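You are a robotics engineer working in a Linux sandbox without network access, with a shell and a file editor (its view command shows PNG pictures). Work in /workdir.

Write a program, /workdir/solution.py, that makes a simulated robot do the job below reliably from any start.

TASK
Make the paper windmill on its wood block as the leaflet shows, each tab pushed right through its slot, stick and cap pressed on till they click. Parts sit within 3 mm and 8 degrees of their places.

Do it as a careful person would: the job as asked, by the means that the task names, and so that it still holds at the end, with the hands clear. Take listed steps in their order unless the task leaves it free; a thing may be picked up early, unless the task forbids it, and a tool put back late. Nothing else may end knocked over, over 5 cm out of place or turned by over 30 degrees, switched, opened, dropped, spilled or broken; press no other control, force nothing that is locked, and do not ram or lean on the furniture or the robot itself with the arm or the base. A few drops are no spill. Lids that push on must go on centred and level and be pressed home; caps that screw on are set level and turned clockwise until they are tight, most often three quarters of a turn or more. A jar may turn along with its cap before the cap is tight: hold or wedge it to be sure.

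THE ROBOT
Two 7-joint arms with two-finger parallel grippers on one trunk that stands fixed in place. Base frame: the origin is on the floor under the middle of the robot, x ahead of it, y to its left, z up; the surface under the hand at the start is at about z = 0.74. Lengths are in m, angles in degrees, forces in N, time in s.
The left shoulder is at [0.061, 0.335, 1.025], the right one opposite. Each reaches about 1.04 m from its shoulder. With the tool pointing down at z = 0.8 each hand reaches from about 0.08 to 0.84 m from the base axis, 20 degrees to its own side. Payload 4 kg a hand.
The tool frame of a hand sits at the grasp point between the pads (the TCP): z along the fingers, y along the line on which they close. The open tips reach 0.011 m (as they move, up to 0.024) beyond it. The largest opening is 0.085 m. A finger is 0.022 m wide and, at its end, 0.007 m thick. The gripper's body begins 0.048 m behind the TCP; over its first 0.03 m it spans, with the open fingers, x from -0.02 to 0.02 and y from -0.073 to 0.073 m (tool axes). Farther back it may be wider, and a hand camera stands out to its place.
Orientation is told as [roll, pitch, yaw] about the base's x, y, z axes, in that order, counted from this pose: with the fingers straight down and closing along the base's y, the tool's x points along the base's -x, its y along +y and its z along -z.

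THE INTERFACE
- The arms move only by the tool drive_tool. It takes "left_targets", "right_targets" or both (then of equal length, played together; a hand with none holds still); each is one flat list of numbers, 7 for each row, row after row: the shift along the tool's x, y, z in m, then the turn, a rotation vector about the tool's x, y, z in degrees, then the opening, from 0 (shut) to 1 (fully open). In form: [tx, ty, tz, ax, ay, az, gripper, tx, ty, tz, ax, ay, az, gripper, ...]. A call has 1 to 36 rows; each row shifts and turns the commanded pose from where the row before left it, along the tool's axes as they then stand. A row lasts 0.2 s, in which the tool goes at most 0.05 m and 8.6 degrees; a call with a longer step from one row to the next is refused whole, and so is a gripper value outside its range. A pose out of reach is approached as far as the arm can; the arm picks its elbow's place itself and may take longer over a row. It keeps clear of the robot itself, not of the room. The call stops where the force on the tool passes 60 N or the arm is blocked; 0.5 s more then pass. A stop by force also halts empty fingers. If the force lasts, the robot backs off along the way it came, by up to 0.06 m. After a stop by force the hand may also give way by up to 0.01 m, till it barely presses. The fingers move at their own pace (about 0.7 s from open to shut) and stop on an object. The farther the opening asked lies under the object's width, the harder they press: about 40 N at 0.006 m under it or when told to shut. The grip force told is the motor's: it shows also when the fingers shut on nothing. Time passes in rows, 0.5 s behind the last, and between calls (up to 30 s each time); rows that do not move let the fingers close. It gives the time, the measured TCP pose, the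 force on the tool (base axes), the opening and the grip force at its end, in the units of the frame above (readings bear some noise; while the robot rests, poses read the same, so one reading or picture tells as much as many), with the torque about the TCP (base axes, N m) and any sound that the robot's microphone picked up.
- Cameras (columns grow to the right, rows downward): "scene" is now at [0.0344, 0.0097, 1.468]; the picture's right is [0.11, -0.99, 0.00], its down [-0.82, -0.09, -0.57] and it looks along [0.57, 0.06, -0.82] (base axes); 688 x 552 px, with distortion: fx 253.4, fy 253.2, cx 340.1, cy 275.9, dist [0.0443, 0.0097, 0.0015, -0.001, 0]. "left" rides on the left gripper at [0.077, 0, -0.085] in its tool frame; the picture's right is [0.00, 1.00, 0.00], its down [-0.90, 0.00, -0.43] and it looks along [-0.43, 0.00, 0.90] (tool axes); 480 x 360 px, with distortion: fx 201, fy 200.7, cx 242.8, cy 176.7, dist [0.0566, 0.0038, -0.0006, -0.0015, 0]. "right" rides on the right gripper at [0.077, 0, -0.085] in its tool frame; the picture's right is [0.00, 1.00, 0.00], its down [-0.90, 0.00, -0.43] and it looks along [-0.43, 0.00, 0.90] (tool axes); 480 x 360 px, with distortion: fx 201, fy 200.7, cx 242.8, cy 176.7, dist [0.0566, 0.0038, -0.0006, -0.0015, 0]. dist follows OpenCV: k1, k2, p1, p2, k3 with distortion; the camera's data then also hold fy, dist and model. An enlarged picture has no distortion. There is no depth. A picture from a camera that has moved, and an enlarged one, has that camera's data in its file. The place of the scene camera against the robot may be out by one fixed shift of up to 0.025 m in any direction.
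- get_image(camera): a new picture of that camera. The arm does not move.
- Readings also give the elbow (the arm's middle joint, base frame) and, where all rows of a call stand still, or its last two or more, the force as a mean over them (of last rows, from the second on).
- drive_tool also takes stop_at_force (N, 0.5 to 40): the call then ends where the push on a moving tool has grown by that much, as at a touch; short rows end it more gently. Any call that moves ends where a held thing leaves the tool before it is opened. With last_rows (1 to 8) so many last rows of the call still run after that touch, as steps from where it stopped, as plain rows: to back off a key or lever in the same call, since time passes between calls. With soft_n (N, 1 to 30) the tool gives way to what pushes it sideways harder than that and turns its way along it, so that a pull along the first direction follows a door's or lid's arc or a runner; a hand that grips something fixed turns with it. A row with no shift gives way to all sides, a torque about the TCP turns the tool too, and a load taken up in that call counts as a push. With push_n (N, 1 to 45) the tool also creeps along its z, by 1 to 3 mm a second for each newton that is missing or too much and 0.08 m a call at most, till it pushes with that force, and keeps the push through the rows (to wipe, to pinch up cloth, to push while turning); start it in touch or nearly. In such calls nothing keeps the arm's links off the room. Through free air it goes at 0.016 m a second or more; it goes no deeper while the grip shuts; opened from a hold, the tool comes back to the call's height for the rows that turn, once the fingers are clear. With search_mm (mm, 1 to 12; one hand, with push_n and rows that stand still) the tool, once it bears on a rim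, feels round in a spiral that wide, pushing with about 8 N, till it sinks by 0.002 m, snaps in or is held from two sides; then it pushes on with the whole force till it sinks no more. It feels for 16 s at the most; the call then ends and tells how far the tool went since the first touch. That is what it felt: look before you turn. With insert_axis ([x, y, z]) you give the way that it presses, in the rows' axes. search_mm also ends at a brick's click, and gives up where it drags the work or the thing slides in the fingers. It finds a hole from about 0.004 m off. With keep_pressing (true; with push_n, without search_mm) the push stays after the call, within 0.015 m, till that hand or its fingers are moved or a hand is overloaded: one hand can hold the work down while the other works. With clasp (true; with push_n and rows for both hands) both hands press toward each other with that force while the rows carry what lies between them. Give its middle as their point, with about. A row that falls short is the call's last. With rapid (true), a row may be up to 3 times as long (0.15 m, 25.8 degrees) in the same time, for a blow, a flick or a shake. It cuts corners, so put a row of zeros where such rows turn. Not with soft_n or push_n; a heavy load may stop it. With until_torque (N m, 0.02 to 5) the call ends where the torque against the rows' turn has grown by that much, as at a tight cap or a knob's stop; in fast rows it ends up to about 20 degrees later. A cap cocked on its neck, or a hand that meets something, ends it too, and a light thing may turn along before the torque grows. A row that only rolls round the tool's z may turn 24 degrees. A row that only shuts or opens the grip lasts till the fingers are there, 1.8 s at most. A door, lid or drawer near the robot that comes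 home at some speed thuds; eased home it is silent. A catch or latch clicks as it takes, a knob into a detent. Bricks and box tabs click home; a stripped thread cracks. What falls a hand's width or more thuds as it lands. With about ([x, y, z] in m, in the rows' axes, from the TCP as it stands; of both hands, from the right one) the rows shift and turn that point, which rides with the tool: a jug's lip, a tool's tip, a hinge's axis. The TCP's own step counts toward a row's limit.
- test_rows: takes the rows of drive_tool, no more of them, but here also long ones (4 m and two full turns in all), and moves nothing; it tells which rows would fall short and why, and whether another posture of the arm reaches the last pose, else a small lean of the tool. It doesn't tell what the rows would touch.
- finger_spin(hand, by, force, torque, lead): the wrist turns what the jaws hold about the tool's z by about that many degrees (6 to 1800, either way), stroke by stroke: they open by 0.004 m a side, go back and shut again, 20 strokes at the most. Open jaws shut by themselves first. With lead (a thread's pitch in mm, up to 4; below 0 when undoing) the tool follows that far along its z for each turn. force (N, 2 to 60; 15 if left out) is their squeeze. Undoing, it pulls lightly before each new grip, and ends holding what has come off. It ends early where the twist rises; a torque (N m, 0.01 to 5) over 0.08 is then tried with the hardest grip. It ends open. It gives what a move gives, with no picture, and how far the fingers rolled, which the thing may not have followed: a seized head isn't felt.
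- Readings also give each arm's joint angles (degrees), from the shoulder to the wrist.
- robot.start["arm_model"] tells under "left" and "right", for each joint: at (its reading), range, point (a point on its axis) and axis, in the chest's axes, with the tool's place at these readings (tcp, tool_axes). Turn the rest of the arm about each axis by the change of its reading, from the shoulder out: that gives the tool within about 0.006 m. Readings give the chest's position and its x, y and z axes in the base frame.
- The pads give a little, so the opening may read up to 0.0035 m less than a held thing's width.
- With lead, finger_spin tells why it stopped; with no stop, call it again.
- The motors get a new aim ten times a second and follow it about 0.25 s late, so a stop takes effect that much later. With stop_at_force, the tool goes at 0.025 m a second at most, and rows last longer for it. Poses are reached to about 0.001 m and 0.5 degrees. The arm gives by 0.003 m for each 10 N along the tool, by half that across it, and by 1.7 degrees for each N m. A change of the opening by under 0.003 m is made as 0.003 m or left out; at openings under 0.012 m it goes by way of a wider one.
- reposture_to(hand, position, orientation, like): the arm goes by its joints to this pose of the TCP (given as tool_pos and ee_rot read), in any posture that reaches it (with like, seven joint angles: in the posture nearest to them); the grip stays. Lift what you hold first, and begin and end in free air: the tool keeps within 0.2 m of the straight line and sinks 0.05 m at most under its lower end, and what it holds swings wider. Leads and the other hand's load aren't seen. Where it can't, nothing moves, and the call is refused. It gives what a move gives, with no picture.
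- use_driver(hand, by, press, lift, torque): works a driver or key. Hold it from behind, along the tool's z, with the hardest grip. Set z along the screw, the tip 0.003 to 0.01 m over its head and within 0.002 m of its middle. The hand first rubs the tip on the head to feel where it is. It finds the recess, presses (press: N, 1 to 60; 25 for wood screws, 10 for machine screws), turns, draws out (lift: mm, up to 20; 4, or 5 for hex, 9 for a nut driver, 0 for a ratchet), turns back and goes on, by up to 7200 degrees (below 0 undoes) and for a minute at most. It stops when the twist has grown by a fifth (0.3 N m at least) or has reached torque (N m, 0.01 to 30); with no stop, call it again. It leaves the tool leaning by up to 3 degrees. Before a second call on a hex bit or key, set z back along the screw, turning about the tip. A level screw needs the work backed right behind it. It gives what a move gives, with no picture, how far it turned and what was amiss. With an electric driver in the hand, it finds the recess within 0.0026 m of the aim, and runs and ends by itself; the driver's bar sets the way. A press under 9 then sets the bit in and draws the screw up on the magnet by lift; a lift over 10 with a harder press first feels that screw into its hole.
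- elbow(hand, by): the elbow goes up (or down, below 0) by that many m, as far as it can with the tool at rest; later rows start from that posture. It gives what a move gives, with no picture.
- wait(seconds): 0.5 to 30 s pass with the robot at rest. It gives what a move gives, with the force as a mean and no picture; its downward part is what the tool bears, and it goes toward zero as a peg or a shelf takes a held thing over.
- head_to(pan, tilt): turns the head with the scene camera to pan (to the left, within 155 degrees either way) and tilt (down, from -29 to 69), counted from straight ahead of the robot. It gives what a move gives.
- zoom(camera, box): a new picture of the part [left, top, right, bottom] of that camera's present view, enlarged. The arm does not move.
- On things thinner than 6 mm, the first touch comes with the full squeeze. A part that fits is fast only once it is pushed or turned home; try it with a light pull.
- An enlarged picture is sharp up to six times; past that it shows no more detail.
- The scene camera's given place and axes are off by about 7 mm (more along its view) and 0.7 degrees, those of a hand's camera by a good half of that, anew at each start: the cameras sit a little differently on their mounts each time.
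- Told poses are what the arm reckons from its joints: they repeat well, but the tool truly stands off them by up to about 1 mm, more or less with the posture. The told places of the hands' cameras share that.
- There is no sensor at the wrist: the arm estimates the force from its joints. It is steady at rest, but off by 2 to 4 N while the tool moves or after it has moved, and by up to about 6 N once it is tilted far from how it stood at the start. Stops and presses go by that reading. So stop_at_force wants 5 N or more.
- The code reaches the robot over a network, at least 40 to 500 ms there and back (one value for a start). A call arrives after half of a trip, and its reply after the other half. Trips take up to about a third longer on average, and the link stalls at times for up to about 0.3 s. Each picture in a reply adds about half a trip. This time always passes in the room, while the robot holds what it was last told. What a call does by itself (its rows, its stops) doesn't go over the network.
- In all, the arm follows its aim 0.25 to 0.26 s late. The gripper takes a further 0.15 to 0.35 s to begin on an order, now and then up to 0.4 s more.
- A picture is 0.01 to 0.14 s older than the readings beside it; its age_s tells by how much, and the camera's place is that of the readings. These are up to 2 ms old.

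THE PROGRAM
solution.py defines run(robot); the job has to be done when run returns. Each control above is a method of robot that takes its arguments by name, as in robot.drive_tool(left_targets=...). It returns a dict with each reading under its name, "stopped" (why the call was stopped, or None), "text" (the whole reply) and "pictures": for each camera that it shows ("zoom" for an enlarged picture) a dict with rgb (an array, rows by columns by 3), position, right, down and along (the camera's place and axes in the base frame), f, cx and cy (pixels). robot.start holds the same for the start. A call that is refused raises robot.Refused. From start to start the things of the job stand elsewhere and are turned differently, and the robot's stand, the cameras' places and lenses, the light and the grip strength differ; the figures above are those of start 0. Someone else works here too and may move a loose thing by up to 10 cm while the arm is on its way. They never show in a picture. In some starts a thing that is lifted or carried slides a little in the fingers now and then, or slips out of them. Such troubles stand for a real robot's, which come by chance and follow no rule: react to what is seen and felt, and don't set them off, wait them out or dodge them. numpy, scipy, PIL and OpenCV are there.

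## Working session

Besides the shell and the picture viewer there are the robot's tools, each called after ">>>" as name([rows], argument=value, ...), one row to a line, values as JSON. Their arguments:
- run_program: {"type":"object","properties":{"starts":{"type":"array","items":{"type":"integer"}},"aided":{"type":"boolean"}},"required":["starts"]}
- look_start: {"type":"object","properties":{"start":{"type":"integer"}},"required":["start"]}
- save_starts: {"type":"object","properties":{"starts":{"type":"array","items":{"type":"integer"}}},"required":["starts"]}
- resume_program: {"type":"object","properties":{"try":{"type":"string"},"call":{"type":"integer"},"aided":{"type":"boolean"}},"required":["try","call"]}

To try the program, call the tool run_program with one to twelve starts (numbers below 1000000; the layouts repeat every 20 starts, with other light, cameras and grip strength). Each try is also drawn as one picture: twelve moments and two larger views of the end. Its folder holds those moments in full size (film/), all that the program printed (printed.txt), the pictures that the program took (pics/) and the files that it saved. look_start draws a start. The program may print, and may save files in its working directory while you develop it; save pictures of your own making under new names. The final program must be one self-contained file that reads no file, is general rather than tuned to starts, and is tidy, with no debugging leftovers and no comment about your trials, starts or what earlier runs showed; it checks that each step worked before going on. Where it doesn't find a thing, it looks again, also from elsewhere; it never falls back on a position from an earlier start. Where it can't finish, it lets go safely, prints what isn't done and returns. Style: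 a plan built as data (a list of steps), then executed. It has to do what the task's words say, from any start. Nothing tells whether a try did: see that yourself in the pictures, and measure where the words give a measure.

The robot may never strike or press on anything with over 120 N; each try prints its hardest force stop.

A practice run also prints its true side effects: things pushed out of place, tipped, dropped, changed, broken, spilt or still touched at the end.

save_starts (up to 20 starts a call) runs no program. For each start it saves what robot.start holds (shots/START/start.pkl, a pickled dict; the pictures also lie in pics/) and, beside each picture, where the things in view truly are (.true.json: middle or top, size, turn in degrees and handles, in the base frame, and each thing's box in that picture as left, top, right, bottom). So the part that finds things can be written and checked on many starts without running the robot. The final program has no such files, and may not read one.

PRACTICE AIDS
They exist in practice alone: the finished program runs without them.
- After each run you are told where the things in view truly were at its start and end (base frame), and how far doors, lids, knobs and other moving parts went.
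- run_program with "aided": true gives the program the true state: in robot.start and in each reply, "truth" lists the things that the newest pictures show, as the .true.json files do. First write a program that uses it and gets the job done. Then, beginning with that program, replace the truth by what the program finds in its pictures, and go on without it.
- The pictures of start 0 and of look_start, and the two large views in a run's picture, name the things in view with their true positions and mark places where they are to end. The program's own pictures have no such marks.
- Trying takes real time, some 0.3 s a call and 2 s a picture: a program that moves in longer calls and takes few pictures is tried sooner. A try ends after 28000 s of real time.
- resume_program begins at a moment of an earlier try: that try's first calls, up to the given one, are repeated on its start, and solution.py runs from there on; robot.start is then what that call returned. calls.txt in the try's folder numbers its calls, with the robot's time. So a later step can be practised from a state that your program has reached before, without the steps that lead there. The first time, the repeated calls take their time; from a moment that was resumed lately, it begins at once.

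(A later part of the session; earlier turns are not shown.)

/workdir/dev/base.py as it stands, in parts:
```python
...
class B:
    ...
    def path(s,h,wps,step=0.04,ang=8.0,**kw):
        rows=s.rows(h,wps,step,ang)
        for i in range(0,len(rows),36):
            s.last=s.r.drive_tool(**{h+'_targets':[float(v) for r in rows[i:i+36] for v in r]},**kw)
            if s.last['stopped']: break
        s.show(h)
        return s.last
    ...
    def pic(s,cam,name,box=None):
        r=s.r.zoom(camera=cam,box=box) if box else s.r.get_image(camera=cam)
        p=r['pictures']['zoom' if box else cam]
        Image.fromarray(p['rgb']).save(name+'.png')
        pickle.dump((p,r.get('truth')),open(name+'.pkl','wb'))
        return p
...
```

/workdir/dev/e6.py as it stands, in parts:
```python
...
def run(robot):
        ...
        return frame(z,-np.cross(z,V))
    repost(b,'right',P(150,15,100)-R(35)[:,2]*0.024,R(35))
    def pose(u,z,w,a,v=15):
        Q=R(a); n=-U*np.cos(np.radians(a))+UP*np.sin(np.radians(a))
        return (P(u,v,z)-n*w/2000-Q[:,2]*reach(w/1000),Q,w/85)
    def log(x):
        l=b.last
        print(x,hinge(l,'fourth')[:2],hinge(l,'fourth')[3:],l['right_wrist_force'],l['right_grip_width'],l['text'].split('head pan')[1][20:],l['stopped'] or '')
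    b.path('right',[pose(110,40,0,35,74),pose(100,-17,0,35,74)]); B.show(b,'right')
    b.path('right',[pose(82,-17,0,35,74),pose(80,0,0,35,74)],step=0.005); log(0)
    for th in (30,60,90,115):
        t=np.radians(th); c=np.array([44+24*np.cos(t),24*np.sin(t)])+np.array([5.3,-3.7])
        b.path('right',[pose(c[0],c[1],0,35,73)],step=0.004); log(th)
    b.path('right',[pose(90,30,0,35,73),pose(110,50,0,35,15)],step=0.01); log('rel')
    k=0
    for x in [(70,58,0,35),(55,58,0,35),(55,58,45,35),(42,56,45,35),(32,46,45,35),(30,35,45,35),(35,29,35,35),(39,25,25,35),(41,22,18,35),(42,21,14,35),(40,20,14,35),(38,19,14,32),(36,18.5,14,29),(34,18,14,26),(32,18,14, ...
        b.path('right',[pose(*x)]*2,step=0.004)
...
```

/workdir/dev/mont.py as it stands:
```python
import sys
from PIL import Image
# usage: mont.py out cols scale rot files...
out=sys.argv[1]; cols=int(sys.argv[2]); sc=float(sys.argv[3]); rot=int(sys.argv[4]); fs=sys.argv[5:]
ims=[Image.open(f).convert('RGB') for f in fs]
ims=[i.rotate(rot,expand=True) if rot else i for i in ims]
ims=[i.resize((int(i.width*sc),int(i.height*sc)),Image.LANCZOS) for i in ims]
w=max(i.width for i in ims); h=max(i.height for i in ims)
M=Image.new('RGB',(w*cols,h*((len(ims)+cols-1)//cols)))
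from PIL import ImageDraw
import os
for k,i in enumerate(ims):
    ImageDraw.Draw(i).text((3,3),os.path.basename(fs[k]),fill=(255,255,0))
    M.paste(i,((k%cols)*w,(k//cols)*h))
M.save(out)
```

>>> run_program(starts=[13], aided=true)

```text
start 13: the program ran to its end; ended at 76 s after 43 calls; force stops 0; side effects: pw wheel is still touched; pw wheel tip d is still touched; picture: runs/011_start13/film.png
truly, at the start (base frame, m): hub bead middle [0.454, 0.387, 0.757], turned 140.0 degrees; hub bead middle [0.719, 0.405, 0.757], turned -89.0 degrees; windmill card middle [0.575, 0.115, 0.776], turned -45.0 degrees; pinned stick middle [0.577, 0.28, 0.781], turned 0.0 degrees; pin cap middle [0.686, 0.336, 0.76], turned -21.0 degrees; windmill card fourth tip middle [0.521, 0.029, 0.776], turned to -0.0 degrees (shut 149.0, open 0.0); windmill card third vane middle [0.503, 0.129, 0.776], turned to -0.0 degrees (shut 80.0, open 0.0); windmill card fourth vane middle [0.561, 0.043, 0.776], turned to -0.0 degrees (shut 80.0, open 0.0); windmill card third tip middle [0.489, 0.169, 0.776], turned to -0.0 degrees (shut 149.0, open 0.0); paper windmill board middle [0.575, -0.005, 0.765], turned -90.0 degrees; windmill card second vane middle [0.589, 0.187, 0.776], turned to -0.0 degrees (shut 80.0, open 0.0); windmill card second tip middle [0.629, 0.201, 0.776], turned to -0.0 degrees (shut 149.0, open 0.0); windmill card first vane middle [0.647, 0.101, 0.776], turned to -0.0 degrees (shut 80.0, open 0.0); windmill card first tip middle [0.661, 0.061, 0.776], turned to -0.0 degrees (shut 149.0, open 0.0)
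truly, at the end (base frame, m): hub bead middle [0.454, 0.387, 0.757], turned 140.0 degrees; hub bead middle [0.719, 0.405, 0.757], turned -89.0 degrees; windmill card middle [0.576, 0.116, 0.776], turned -42.0 degrees; pinned stick middle [0.577, 0.28, 0.781], turned 0.0 degrees; pin cap middle [0.686, 0.336, 0.76], turned -21.0 degrees; windmill card second vane middle [0.586, 0.188, 0.776], turned to 0.0 degrees (shut 80.0, open 0.0); windmill card fourth tip middle [0.562, 0.067, 0.831], turned to 1.9 degrees (shut 149.0, open 0.0); windmill card third vane middle [0.503, 0.126, 0.776], turned to 0.0 degrees (shut 80.0, open 0.0); windmill card third tip middle [0.487, 0.166, 0.776], turned to -0.0 degrees (shut 149.0, open 0.0); windmill card second tip middle [0.626, 0.205, 0.776], turned to -0.0 degrees (shut 149.0, open 0.0); windmill card fourth vane middle [0.576, 0.055, 0.792], turned to 88.5 degrees (shut 80.0, open 0.0); windmill card first vane middle [0.648, 0.105, 0.776], turned to -0.0 degrees (shut 80.0, open 0.0); paper windmill board middle [0.575, -0.005, 0.765], turned -90.0 degrees; windmill card first tip middle [0.665, 0.066, 0.776], turned to -0.0 degrees (shut 149.0, open 0.0); bamboo handle middle [0.575, -0.298, 0.791], turned -90.0 degrees; paper windmill leaflet middle [0.915, -0.087, 0.873], turned -77.0 degrees
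truly, parts that move: windmill card fourth tip turns from 149 (shut) to 0 (open) degrees: -0 at the start, -0 to 4.7 on the way, 1.9 at the end; windmill card third vane turns from 80 (shut) to 0 (open) degrees: -0 at the start, -0 to -0 on the way, 0 at the end; windmill card fourth vane turns from 80 (shut) to 0 (open) degrees: -0 at the start, -0 to 127.2 on the way, 88.5 at the end; windmill card third tip turns from 149 (shut) to 0 (open) degrees: -0 at the start, -0 to -0 on the way, -0 at the end; windmill card second vane turns from 80 (shut) to 0 (open) degrees: -0 at the start, -0 to -0 on the way, 0 at the end; windmill card second tip turns from 149 (shut) to 0 (open) degrees: -0 at the start, -0 to -0 on the way, -0 at the end; windmill card first vane turns from 80 (shut) to 0 (open) degrees: -0 at the start, -0 to -0 on the way, -0 at the end; windmill card first tip turns from 149 (shut) to 0 (open) degrees: -0 at the start, -0 to -0 on the way, -0 at the end
like [-10.  38.  -7. 103. 124. -48. -56.]
left t 12.0 [0.5612, 0.1629, 0.8937] [-1.1, 43.5, 101.3] F [-0.3, -1.7, 0.2] w 0.0851 0.1 J [-9.8, 37.5, -6.8, 102.9, 123.5, -48.7, -54.9] None []
left t 16.2 [0.5612, 0.1632, 0.8013] [-1.4, 43.2, 100.7] F [-0.6, 0.1, 2.4] w 0.0 24.8 J [-11.4, 48.7, -9.5, 104.5, 116.3, -40.7, -40.9] None []
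like [ 23.  25. -15. 122.  17.  -1.  84.]
right t 21.6 [0.4695, -0.0114, 0.8957] [34.8, -0.1, -44.9] F [0.0, -0.6, -0.6] w 0.0851 0.1 J [22.9, 24.7, -14.6, 121.9, 10.3, -0.1, 90.5] None []
right t 23.4 [0.5476, -0.0176, 0.7787] [35.1, 0.1, -45.0] F [1.0, -0.3, 0.8] w 0.0 27.7 J [19.1, 45.3, -11.5, 114.2, 15.7, -12.6, 93.9] None []
0 (8.0, -0.0) (-45.0, 1) [-0.5, -1.4, -1.4] 0.0  
30 (26.4, -0.0) (-44.0, 2) [-1.9, -5.1, -0.4] 0.0  
60 (60.4, -0.0) (-44.0, 0) [-0.1, -5.4, 1.7] 0.0  
90 (87.8, -0.0) (-44.0, 0) [1.3, -3.0, 1.3] 0.0  
115 (106.9, -0.0) (-42.0, 0) [-0.1, -1.3, 0.5] 0.0  
rel (54.8, -0.0) (-42.0, 0) [-0.8, -1.5, -0.1] 0.0  
(70, 58, 0, 35) (71.3, 2.7) (-42.0, 0) [0.0, -1.3, -1.2] 0.0  
(55, 58, 0, 35) (83.2, 3.6) (-42.0, 0) [-0.6, -0.9, 0.8] 0.0  
(55, 58, 45, 35) (83.5, 3.5) (-42.0, 0) [-0.2, -0.1, -0.1] 0.0451  
(42, 56, 45, 35) (94.3, 4.7) (-42.0, 0) [-1.2, -1.9, -0.6] 0.0455  
(32, 46, 45, 35) (106.4, 4.0) (-42.0, 0) [0.8, -0.6, 0.2] 0.0455  
(30, 35, 45, 35) (114.7, 3.2) (-42.0, 0) [0.7, -1.4, 0.5] 0.0455  
(35, 29, 35, 35) (112.2, 1.4) (-42.0, 0) [0.2, -0.7, 0.8] 0.0355  
(39, 25, 25, 35) (107.7, 1.4) (-42.0, 0) [0.4, -0.7, 1.0] 0.0252  
(41, 22, 18, 35) (103.9, 1.4) (-42.0, 0) [-0.3, -1.1, 0.8] 0.0185  
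(42, 21, 14, 35) (104.7, 1.4) (-42.0, 0) [-0.9, -0.4, -0.3] 0.0144  
(40, 20, 14, 35) (108.9, 1.4) (-42.0, 0) [-0.5, -1.8, 0.1] 0.0144  
(38, 19, 14, 32) (112.8, 1.4) (-42.0, 0) [0.6, -0.1, 0.6] 0.0144  
(36, 18.5, 14, 29) (119.9, 1.4) (-42.0, 0) [0.1, -2.0, -0.3] 0.0144  
(34, 18, 14, 26) (125.1, 1.4) (-42.0, 0) [-0.6, -0.8, 0.0] 0.0144  
(32, 18, 14, 26) (127.2, 1.4) (-42.0, 0) [-0.2, -1.0, 0.9] 0.0144  
end (88.2, 1.9) (-42.0, 0) [0.6, -1.0, -1.2] 0.0352
```

```bash
cd /workdir/runs/011*; head -14 printed.txt | tail -9; python3 ../../dev/mont.py /tmp/m.png 4 0.9 0 a[579abcdf].png
```

```text
right t 23.4 [0.5476, -0.0176, 0.7787] [35.1, 0.1, -45.0] F [1.0, -0.3, 0.8] w 0.0 27.7 J [19.1, 45.3, -11.5, 114.2, 15.7, -12.6, 93.9] None []
0 (8.0, -0.0) (-45.0, 1) [-0.5, -1.4, -1.4] 0.0  
30 (26.4, -0.0) (-44.0, 2) [-1.9, -5.1, -0.4] 0.0  
60 (60.4, -0.0) (-44.0, 0) [-0.1, -5.4, 1.7] 0.0  
90 (87.8, -0.0) (-44.0, 0) [1.3, -3.0, 1.3] 0.0  
115 (106.9, -0.0) (-42.0, 0) [-0.1, -1.3, 0.5] 0.0  
rel (54.8, -0.0) (-42.0, 0) [-0.8, -1.5, -0.1] 0.0  
(70, 58, 0, 35) (71.3, 2.7) (-42.0, 0) [0.0, -1.3, -1.2] 0.0  
(55, 58, 0, 35) (83.2, 3.6) (-42.0, 0) [-0.6, -0.9, 0.8] 0.0  
```

View /tmp/m.png

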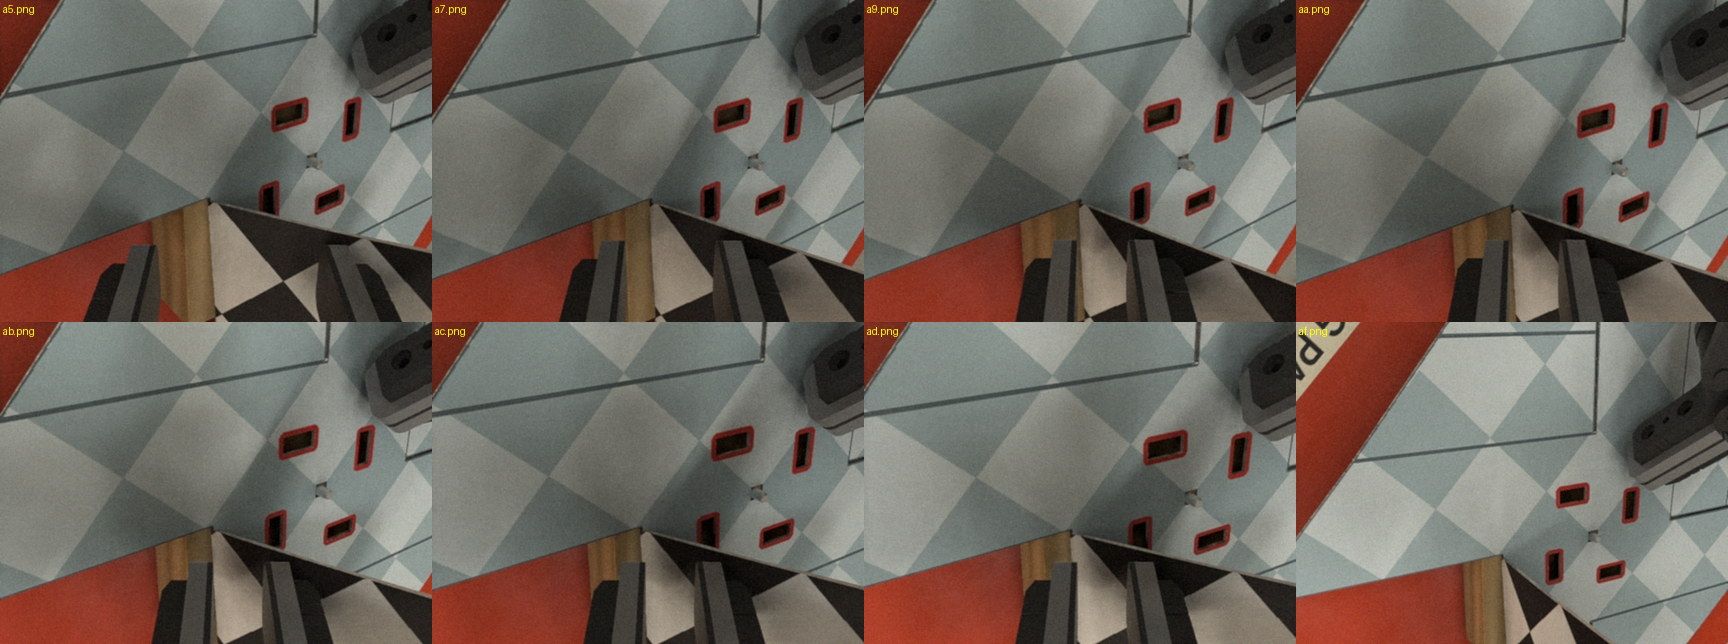

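```bash
cd /workdir; python3 - <<'E'
s=open('dev/e6.py').read()
i=s.index("    b.path('right',[pose(110,40,0,35,74)")
s=s[:i]+'''    b.path('right',[pose(150,40,0,35),pose(150,-17,0,35)])
    b.path('right',[pose(*x,0,35) for x in [(128,-17),(120,5),(105,22),(85,30),(65,30),(52,24)]],step=0.008); log('A')
    b.path('right',[pose(*x,0,35) for x in [(75,35),(115,25),(105,-17)]],step=0.012); log('rel')
    b.path('right',[pose(*x,0,35) for x in [(82,-17),(80,-2)]],step=0.008); log(0)
    for th in (30,60,90):
        t=np.radians(th); c=np.array([44+25*np.cos(t),25*np.sin(t)])+np.array([5.3,-3.7])
        b.path('right',[pose(c[0],c[1],0,35)],step=0.005); log(th)
    b.path('right',[pose(90,25,0,35),pose(85,55,0,35)],step=0.01); log('rel')
    k=0
    for x in [(72,55,45,35),(45,55,45,35),(33,45,45,35),(30,35,45,35),(35,29,35,35),(39,25,25,35),(41,22,18,35),(42,21,14,35),(40,20,14,35),(38,19,14,32),(36,18.5,14,29),(34,18,14,26),(32,18,14,26)]:
        b.path('right',[pose(*x)]*2,step=0.005)
        if k>3: b.pic('right','a%x'%k,[150,100,330,235])
        k+=1
        log(x)
    b.path('right',[pose(25,25,35,26)]*3+[pose(50,80,35,26)],step=0.005)
    log('end'); b.pic('right','af',[150,60,330,195])
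'''
open('dev/e6.py','w').write(s)
E
cat dev/base.py dev/e6.py > solution.py
```

```text
(no output)
```

>>> run_program(starts=[13], aided=true)

```text
start 13: the program ran to its end; ended at 69 s after 36 calls; force stops 0; side effects: pw wheel is still touched; pw wheel tip d is still touched; picture: runs/012_start13/film.png
truly, at the start (base frame, m): hub bead middle [0.454, 0.387, 0.757], turned 140.0 degrees; hub bead middle [0.719, 0.405, 0.757], turned -89.0 degrees; windmill card middle [0.575, 0.115, 0.776], turned -45.0 degrees; pinned stick middle [0.577, 0.28, 0.781], turned 0.0 degrees; pin cap middle [0.686, 0.336, 0.76], turned -21.0 degrees; windmill card fourth tip middle [0.521, 0.029, 0.776], turned to -0.0 degrees (shut 149.0, open 0.0); windmill card third vane middle [0.503, 0.129, 0.776], turned to -0.0 degrees (shut 80.0, open 0.0); windmill card fourth vane middle [0.561, 0.043, 0.776], turned to -0.0 degrees (shut 80.0, open 0.0); windmill card third tip middle [0.489, 0.169, 0.776], turned to -0.0 degrees (shut 149.0, open 0.0); paper windmill board middle [0.575, -0.005, 0.765], turned -90.0 degrees; windmill card second vane middle [0.589, 0.187, 0.776], turned to -0.0 degrees (shut 80.0, open 0.0); windmill card second tip middle [0.629, 0.201, 0.776], turned to -0.0 degrees (shut 149.0, open 0.0); windmill card first vane middle [0.647, 0.101, 0.776], turned to -0.0 degrees (shut 80.0, open 0.0); windmill card first tip middle [0.661, 0.061, 0.776], turned to -0.0 degrees (shut 149.0, open 0.0)
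truly, at the end (base frame, m): hub bead middle [0.454, 0.387, 0.757], turned 140.0 degrees; hub bead middle [0.719, 0.405, 0.757], turned -89.0 degrees; windmill card middle [0.576, 0.115, 0.776], turned -43.0 degrees; pinned stick middle [0.577, 0.28, 0.781], turned 0.0 degrees; pin cap middle [0.686, 0.336, 0.76], turned -21.0 degrees; windmill card second vane middle [0.588, 0.187, 0.776], turned to 0.0 degrees (shut 80.0, open 0.0); windmill card fourth tip middle [0.564, 0.069, 0.831], turned to -9.4 degrees (shut 149.0, open 0.0); windmill card third vane middle [0.504, 0.127, 0.776], turned to 0.0 degrees (shut 80.0, open 0.0); windmill card third tip middle [0.488, 0.167, 0.776], turned to -0.0 degrees (shut 149.0, open 0.0); windmill card second tip middle [0.628, 0.203, 0.776], turned to -0.0 degrees (shut 149.0, open 0.0); windmill card fourth vane middle [0.577, 0.056, 0.792], turned to 95.4 degrees (shut 80.0, open 0.0); windmill card first vane middle [0.648, 0.103, 0.776], turned to -0.0 degrees (shut 80.0, open 0.0); paper windmill board middle [0.575, -0.005, 0.765], turned -90.0 degrees; windmill card first tip middle [0.664, 0.063, 0.776], turned to -0.0 degrees (shut 149.0, open 0.0); bamboo handle middle [0.575, -0.298, 0.791], turned -90.0 degrees; paper windmill leaflet middle [0.915, -0.087, 0.873], turned -77.0 degrees
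truly, parts that move: windmill card fourth tip turns from 149 (shut) to 0 (open) degrees: -0 at the start, -51.9 to -0 on the way, -9.4 at the end; windmill card third vane turns from 80 (shut) to 0 (open) degrees: -0 at the start, -0 to -0 on the way, 0 at the end; windmill card fourth vane turns from 80 (shut) to 0 (open) degrees: -0 at the start, -0 to 128.1 on the way, 95.4 at the end; windmill card third tip turns from 149 (shut) to 0 (open) degrees: -0 at the start, -0 to -0 on the way, -0 at the end; windmill card second vane turns from 80 (shut) to 0 (open) degrees: -0 at the start, -0 to -0 on the way, 0 at the end; windmill card second tip turns from 149 (shut) to 0 (open) degrees: -0 at the start, -0 to -0 on the way, -0 at the end; windmill card first vane turns from 80 (shut) to 0 (open) degrees: -0 at the start, -0 to -0 on the way, -0 at the end; windmill card first tip turns from 149 (shut) to 0 (open) degrees: -0 at the start, -0 to -0 on the way, -0 at the end
like [-10.  38.  -7. 103. 124. -48. -56.]
left t 12.0 [0.5608, 0.1631, 0.8941] [-1.2, 43.3, 101.2] F [0.2, -1.7, -0.6] w 0.0851 0.1 J [-9.6, 37.4, -6.6, 103.0, 123.6, -48.7, -55.0] None []
left t 15.7 [0.5605, 0.1628, 0.8015] [-0.7, 42.9, 101.7] F [-1.8, -1.8, 1.1] w 0.0 24.7 J [-10.9, 48.4, -9.0, 104.6, 116.3, -40.6, -41.9] None []
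like [ 23.  25. -15. 122.  17.  -1.  84.]
right t 21.1 [0.4692, -0.0111, 0.8961] [35.3, -0.1, -45.2] F [0.2, -0.6, -1.3] w 0.0851 0.0 J [23.5, 24.5, -13.8, 122.5, 13.8, -1.2, 86.6] None []
A (90.4, -12.6) (-45.0, 0) [-1.3, -0.8, -0.6] 0.0  
rel (59.7, -35.1) (-45.0, 0) [0.1, -0.4, -0.9] 0.0  
0 (91.2, -51.9) (-44.0, 0) [-1.4, -0.2, -0.6] 0.0  
30 (81.2, -22.8) (-44.0, 0) [-2.0, -2.1, 0.2] 0.0  
60 (83.2, -12.2) (-43.0, 0) [-1.4, 0.2, -0.6] 0.0  
90 (88.3, -7.0) (-43.0, 0) [-1.4, -0.3, 0.9] 0.0  
rel (69.7, -13.9) (-43.0, 0) [-0.1, -1.9, 0.5] 0.0  
(72, 55, 45, 35) (77.8, -11.2) (-43.0, 0) [-0.3, -0.3, 1.0] 0.0455  
(45, 55, 45, 35) (96.3, -4.9) (-43.0, 0) [-0.6, -1.4, 0.3] 0.0455  
(33, 45, 45, 35) (108.0, -3.9) (-43.0, 0) [-0.5, -0.7, 0.3] 0.0455  
(30, 35, 45, 35) (116.7, -8.9) (-43.0, 0) [0.3, -1.2, 1.5] 0.0455  
(35, 29, 35, 35) (112.2, -14.4) (-43.0, 0) [-0.8, -0.3, 0.0] 0.0352  
(39, 25, 25, 35) (108.3, -18.1) (-43.0, 0) [0.0, -0.9, 0.5] 0.0252  
(41, 22, 18, 35) (105.4, -18.2) (-43.0, 0) [-0.2, -0.7, 0.0] 0.0185  
(42, 21, 14, 35) (103.7, -18.2) (-43.0, 0) [-0.1, -1.1, 0.8] 0.0144  
(40, 20, 14, 35) (107.8, -18.2) (-43.0, 0) [-0.7, -1.1, 0.9] 0.0141  
(38, 19, 14, 32) (114.9, -18.2) (-43.0, 0) [-1.0, -1.6, 1.0] 0.0144  
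(36, 18.5, 14, 29) (119.2, -18.2) (-43.0, 0) [0.9, -0.9, 0.9] 0.0144  
(34, 18, 14, 26) (125.2, -18.2) (-43.0, 0) [-2.0, -1.8, 1.4] 0.0144  
(32, 18, 14, 26) (128.1, -18.2) (-43.0, 0) [-1.6, -0.6, -0.8] 0.0141  
end (95.3, -9.1) (-43.0, 0) [0.2, -0.9, -1.2] 0.0352
```

```bash
cd /workdir/runs/012*; python3 ../../dev/mont.py /tmp/m.png 4 0.9 0 a[46789acf].png
```

```text
(no output)
```

View /tmp/m.png

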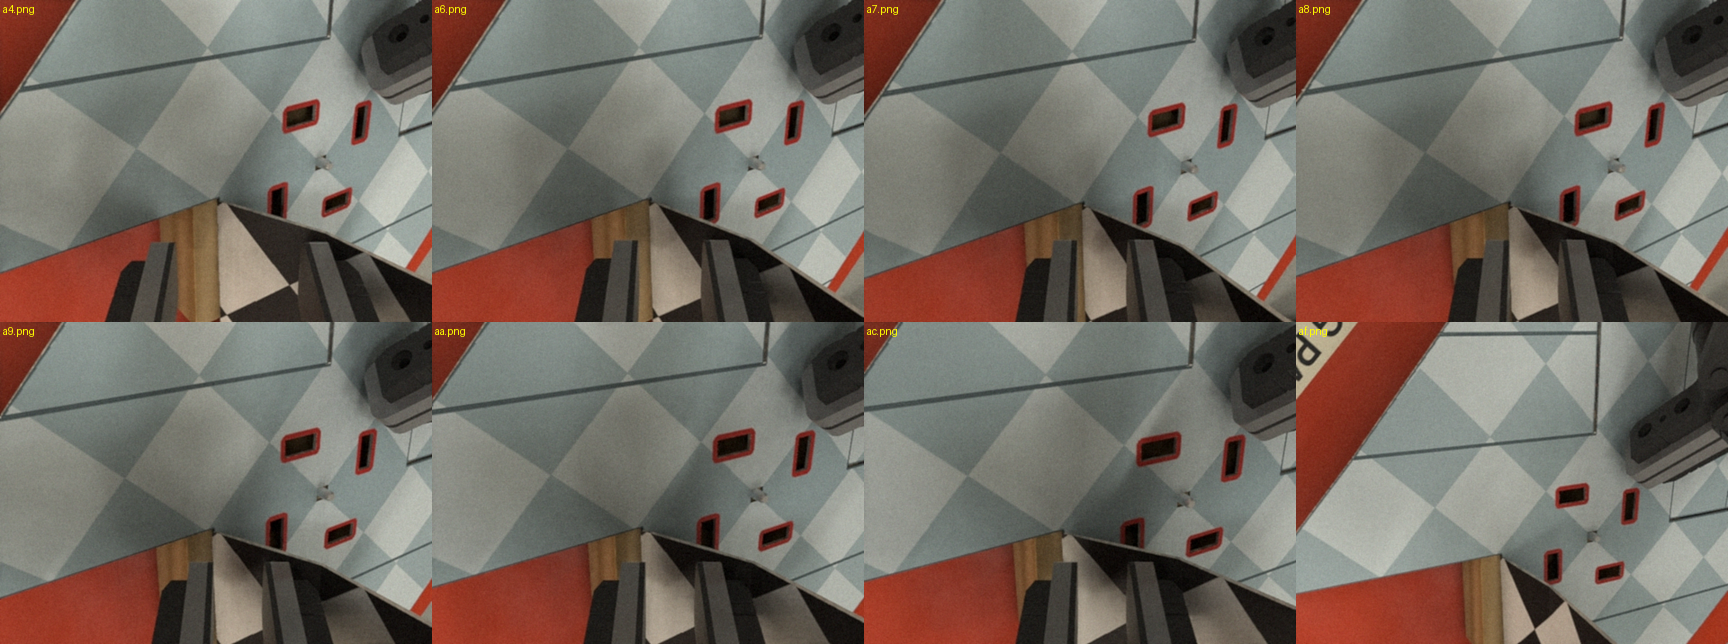

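```bash
cd /workdir; python3 - <<'E'
s=open('dev/e6.py').read()
i=s.index("    b.path('right',[pose(150,40,0,35)")
j=s.index("    k=0")
s=s[:i]+'''    def pb(u,z,v=15,w=60,a=35): return pose(u-w*np.cos(np.radians(a)),z+w*np.sin(np.radians(a)),w,a,v)
    cs=lambda t:np.array([np.cos(np.radians(t)),np.sin(np.radians(t))])
    b.path('right',[pb(140,40),pb(135,-14)])
    H=np.array([79.4,5]); c=14*cs(55)
    b.path('right',[pb(122,-14),pb(121.5,-1.5)],step=0.006); log('A0')
    for t in (20,35,55):
        b.path('right',[pb(*(H+50*cs(t)-c))],step=0.006); log(t)
    b.path('right',[pb(*(H+36*cs(t))) for t in (75,95,115,125)],step=0.008); log('A')
    b.path('right',[pb(*(H+36*cs(t))) for t in (100,75)]+[pb(125,45),pb(125,45,76),pb(95,-14,76)],step=0.015); log('rel')
    Pv=np.array([44,0.])
    b.path('right',[pb(69,-14,76),pb(69,0,76)]+[pb(*(Pv+32*cs(t)-12*cs(55)),76) for t in (30,55)],step=0.006); log('B0')
    b.path('right',[pb(*(Pv+21*cs(t)),76) for t in (75,95)],step=0.005); log('B')
    b.path('right',[pb(65,17,76),pb(110,25,76),pose(75,60,60,35,76)],step=0.012); log('rel')
'''+s[j:]
open('dev/e6.py','w').write(s)
E
cat dev/base.py dev/e6.py > solution.py
```

```text
(no output)
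```

>>> run_program(starts=[13], aided=true)

```text
start 13: the program ran to its end; ended at 76 s after 38 calls; force stops 0; side effects: pw wheel is still touched; picture: runs/013_start13/film.png
truly, at the start (base frame, m): hub bead middle [0.454, 0.387, 0.757], turned 140.0 degrees; hub bead middle [0.719, 0.405, 0.757], turned -89.0 degrees; windmill card middle [0.575, 0.115, 0.776], turned -45.0 degrees; pinned stick middle [0.577, 0.28, 0.781], turned 0.0 degrees; pin cap middle [0.686, 0.336, 0.76], turned -21.0 degrees; windmill card fourth tip middle [0.521, 0.029, 0.776], turned to -0.0 degrees (shut 149.0, open 0.0); windmill card third vane middle [0.503, 0.129, 0.776], turned to -0.0 degrees (shut 80.0, open 0.0); windmill card fourth vane middle [0.561, 0.043, 0.776], turned to -0.0 degrees (shut 80.0, open 0.0); windmill card third tip middle [0.489, 0.169, 0.776], turned to -0.0 degrees (shut 149.0, open 0.0); paper windmill board middle [0.575, -0.005, 0.765], turned -90.0 degrees; windmill card second vane middle [0.589, 0.187, 0.776], turned to -0.0 degrees (shut 80.0, open 0.0); windmill card second tip middle [0.629, 0.201, 0.776], turned to -0.0 degrees (shut 149.0, open 0.0); windmill card first vane middle [0.647, 0.101, 0.776], turned to -0.0 degrees (shut 80.0, open 0.0); windmill card first tip middle [0.661, 0.061, 0.776], turned to -0.0 degrees (shut 149.0, open 0.0)
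truly, at the end (base frame, m): hub bead middle [0.454, 0.387, 0.757], turned 140.0 degrees; hub bead middle [0.719, 0.405, 0.757], turned -89.0 degrees; windmill card middle [0.576, 0.115, 0.776], turned -43.0 degrees; pinned stick middle [0.577, 0.28, 0.781], turned 0.0 degrees; pin cap middle [0.686, 0.336, 0.76], turned -21.0 degrees; windmill card second vane middle [0.588, 0.188, 0.776], turned to 0.0 degrees (shut 80.0, open 0.0); windmill card fourth tip middle [0.551, 0.056, 0.815], turned to 83.9 degrees (shut 149.0, open 0.0); windmill card third vane middle [0.504, 0.127, 0.776], turned to 0.0 degrees (shut 80.0, open 0.0); windmill card third tip middle [0.488, 0.167, 0.776], turned to -0.0 degrees (shut 149.0, open 0.0); windmill card second tip middle [0.627, 0.203, 0.776], turned to -0.0 degrees (shut 149.0, open 0.0); windmill card fourth vane middle [0.567, 0.046, 0.787], turned to 40.1 degrees (shut 80.0, open 0.0); windmill card first vane middle [0.648, 0.103, 0.776], turned to -0.0 degrees (shut 80.0, open 0.0); paper windmill board middle [0.575, -0.005, 0.765], turned -90.0 degrees; windmill card first tip middle [0.664, 0.064, 0.776], turned to -0.0 degrees (shut 149.0, open 0.0); bamboo handle middle [0.575, -0.298, 0.791], turned -90.0 degrees; paper windmill leaflet middle [0.915, -0.087, 0.873], turned -77.0 degrees
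truly, parts that move: windmill card fourth tip turns from 149 (shut) to 0 (open) degrees: -0 at the start, -0 to 147.8 on the way, 83.9 at the end; windmill card third vane turns from 80 (shut) to 0 (open) degrees: -0 at the start, -0 to -0 on the way, 0 at the end; windmill card fourth vane turns from 80 (shut) to 0 (open) degrees: -0 at the start, -0 to 83.6 on the way, 40.1 at the end; windmill card third tip turns from 149 (shut) to 0 (open) degrees: -0 at the start, -0 to -0 on the way, -0 at the end; windmill card second vane turns from 80 (shut) to 0 (open) degrees: -0 at the start, -0 to -0 on the way, 0 at the end; windmill card second tip turns from 149 (shut) to 0 (open) degrees: -0 at the start, -0 to -0 on the way, -0 at the end; windmill card first vane turns from 80 (shut) to 0 (open) degrees: -0 at the start, -0 to -0 on the way, -0 at the end; windmill card first tip turns from 149 (shut) to 0 (open) degrees: -0 at the start, -0 to -0 on the way, -0 at the end
like [-10.  38.  -7. 103. 124. -48. -56.]
left t 12.0 [0.5612, 0.1625, 0.8935] [-1.2, 43.4, 101.1] F [-1.3, -2.4, -0.2] w 0.0851 0.1 J [-9.6, 37.6, -6.6, 102.8, 123.6, -48.8, -55.0] None []
left t 15.7 [0.5613, 0.163, 0.8015] [-1.0, 43.1, 101.4] F [-1.0, -0.9, 0.6] w 0.0 24.7 J [-11.2, 48.6, -9.2, 104.6, 116.1, -40.6, -41.3] None []
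like [ 23.  25. -15. 122.  17.  -1.  84.]
right t 21.1 [0.4699, -0.0118, 0.8956] [35.2, -0.1, -45.1] F [-0.4, -1.6, -1.4] w 0.0851 0.0 J [23.0, 24.6, -14.3, 122.4, 11.2, -1.1, 89.5] None []
A0 (4.5, 4.5) (-45.0, 0) [-1.1, -0.5, -0.1] 0.0603  
20 (9.8, 9.4) (-44.0, 0) [-0.2, -0.9, -1.1] 0.0603  
35 (13.9, 18.1) (-44.0, 0) [-1.6, -1.4, -0.2] 0.0603  
55 (14.9, 35.6) (-44.0, 0) [-0.2, -1.2, -0.3] 0.0603  
A (7.6, 116.0) (-44.0, 0) [-1.1, -1.6, -1.3] 0.0603  
rel (1.4, 58.2) (-44.0, 0) [-1.0, -1.0, -0.1] 0.0603  
B0 (48.1, 58.0) (-43.0, 2) [-0.4, -2.7, 0.2] 0.0603  
B (83.6, 58.0) (-43.0, 1) [-1.3, -2.2, -1.2] 0.0603  
rel (40.2, 58.0) (-43.0, 0) [0.4, -1.4, -0.5] 0.0603  
(72, 55, 45, 35) (40.2, 58.0) (-43.0, 0) [-1.6, -1.5, 0.6] 0.0451  
(45, 55, 45, 35) (52.9, 76.2) (-43.0, 0) [-1.5, -0.4, 1.2] 0.0451  
(33, 45, 45, 35) (55.3, 98.3) (-43.0, 0) [-0.4, -2.7, -0.3] 0.0451  
(30, 35, 45, 35) (55.2, 114.3) (-43.0, 0) [-1.8, -0.8, 0.3] 0.0451  
(35, 29, 35, 35) (45.7, 126.5) (-43.0, 0) [-0.1, -1.1, 1.2] 0.0352  
(39, 25, 25, 35) (43.2, 134.7) (-43.0, 0) [0.1, -2.1, 0.3] 0.0252  
(41, 22, 18, 35) (49.9, 141.8) (-43.0, 0) [0.2, -1.8, -1.0] 0.0185  
(42, 21, 14, 35) (54.2, 143.9) (-43.0, 0) [-0.1, 0.4, -1.0] 0.0144  
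(40, 20, 14, 35) (57.0, 146.2) (-43.0, 0) [-1.2, -1.2, 0.2] 0.0144  
(38, 19, 14, 32) (60.6, 147.8) (-43.0, 0) [-0.5, -0.9, 0.6] 0.0144  
(36, 18.5, 14, 29) (68.1, 146.3) (-43.0, 0) [-1.2, -2.0, 0.5] 0.0144  
(34, 18, 14, 26) (72.1, 146.6) (-43.0, 0) [-0.3, -2.4, 0.2] 0.0144  
(32, 18, 14, 26) (77.5, 145.0) (-43.0, 0) [-1.3, -3.7, 3.7] 0.0152  
end (40.1, 83.9) (-43.0, 0) [0.5, -0.1, 0.4] 0.0348
```

```bash
cd /workdir/runs/013*; python3 ../../dev/mont.py /tmp/m.png 4 0.9 0 a[46789acf].png
```

```text
(no output)
```

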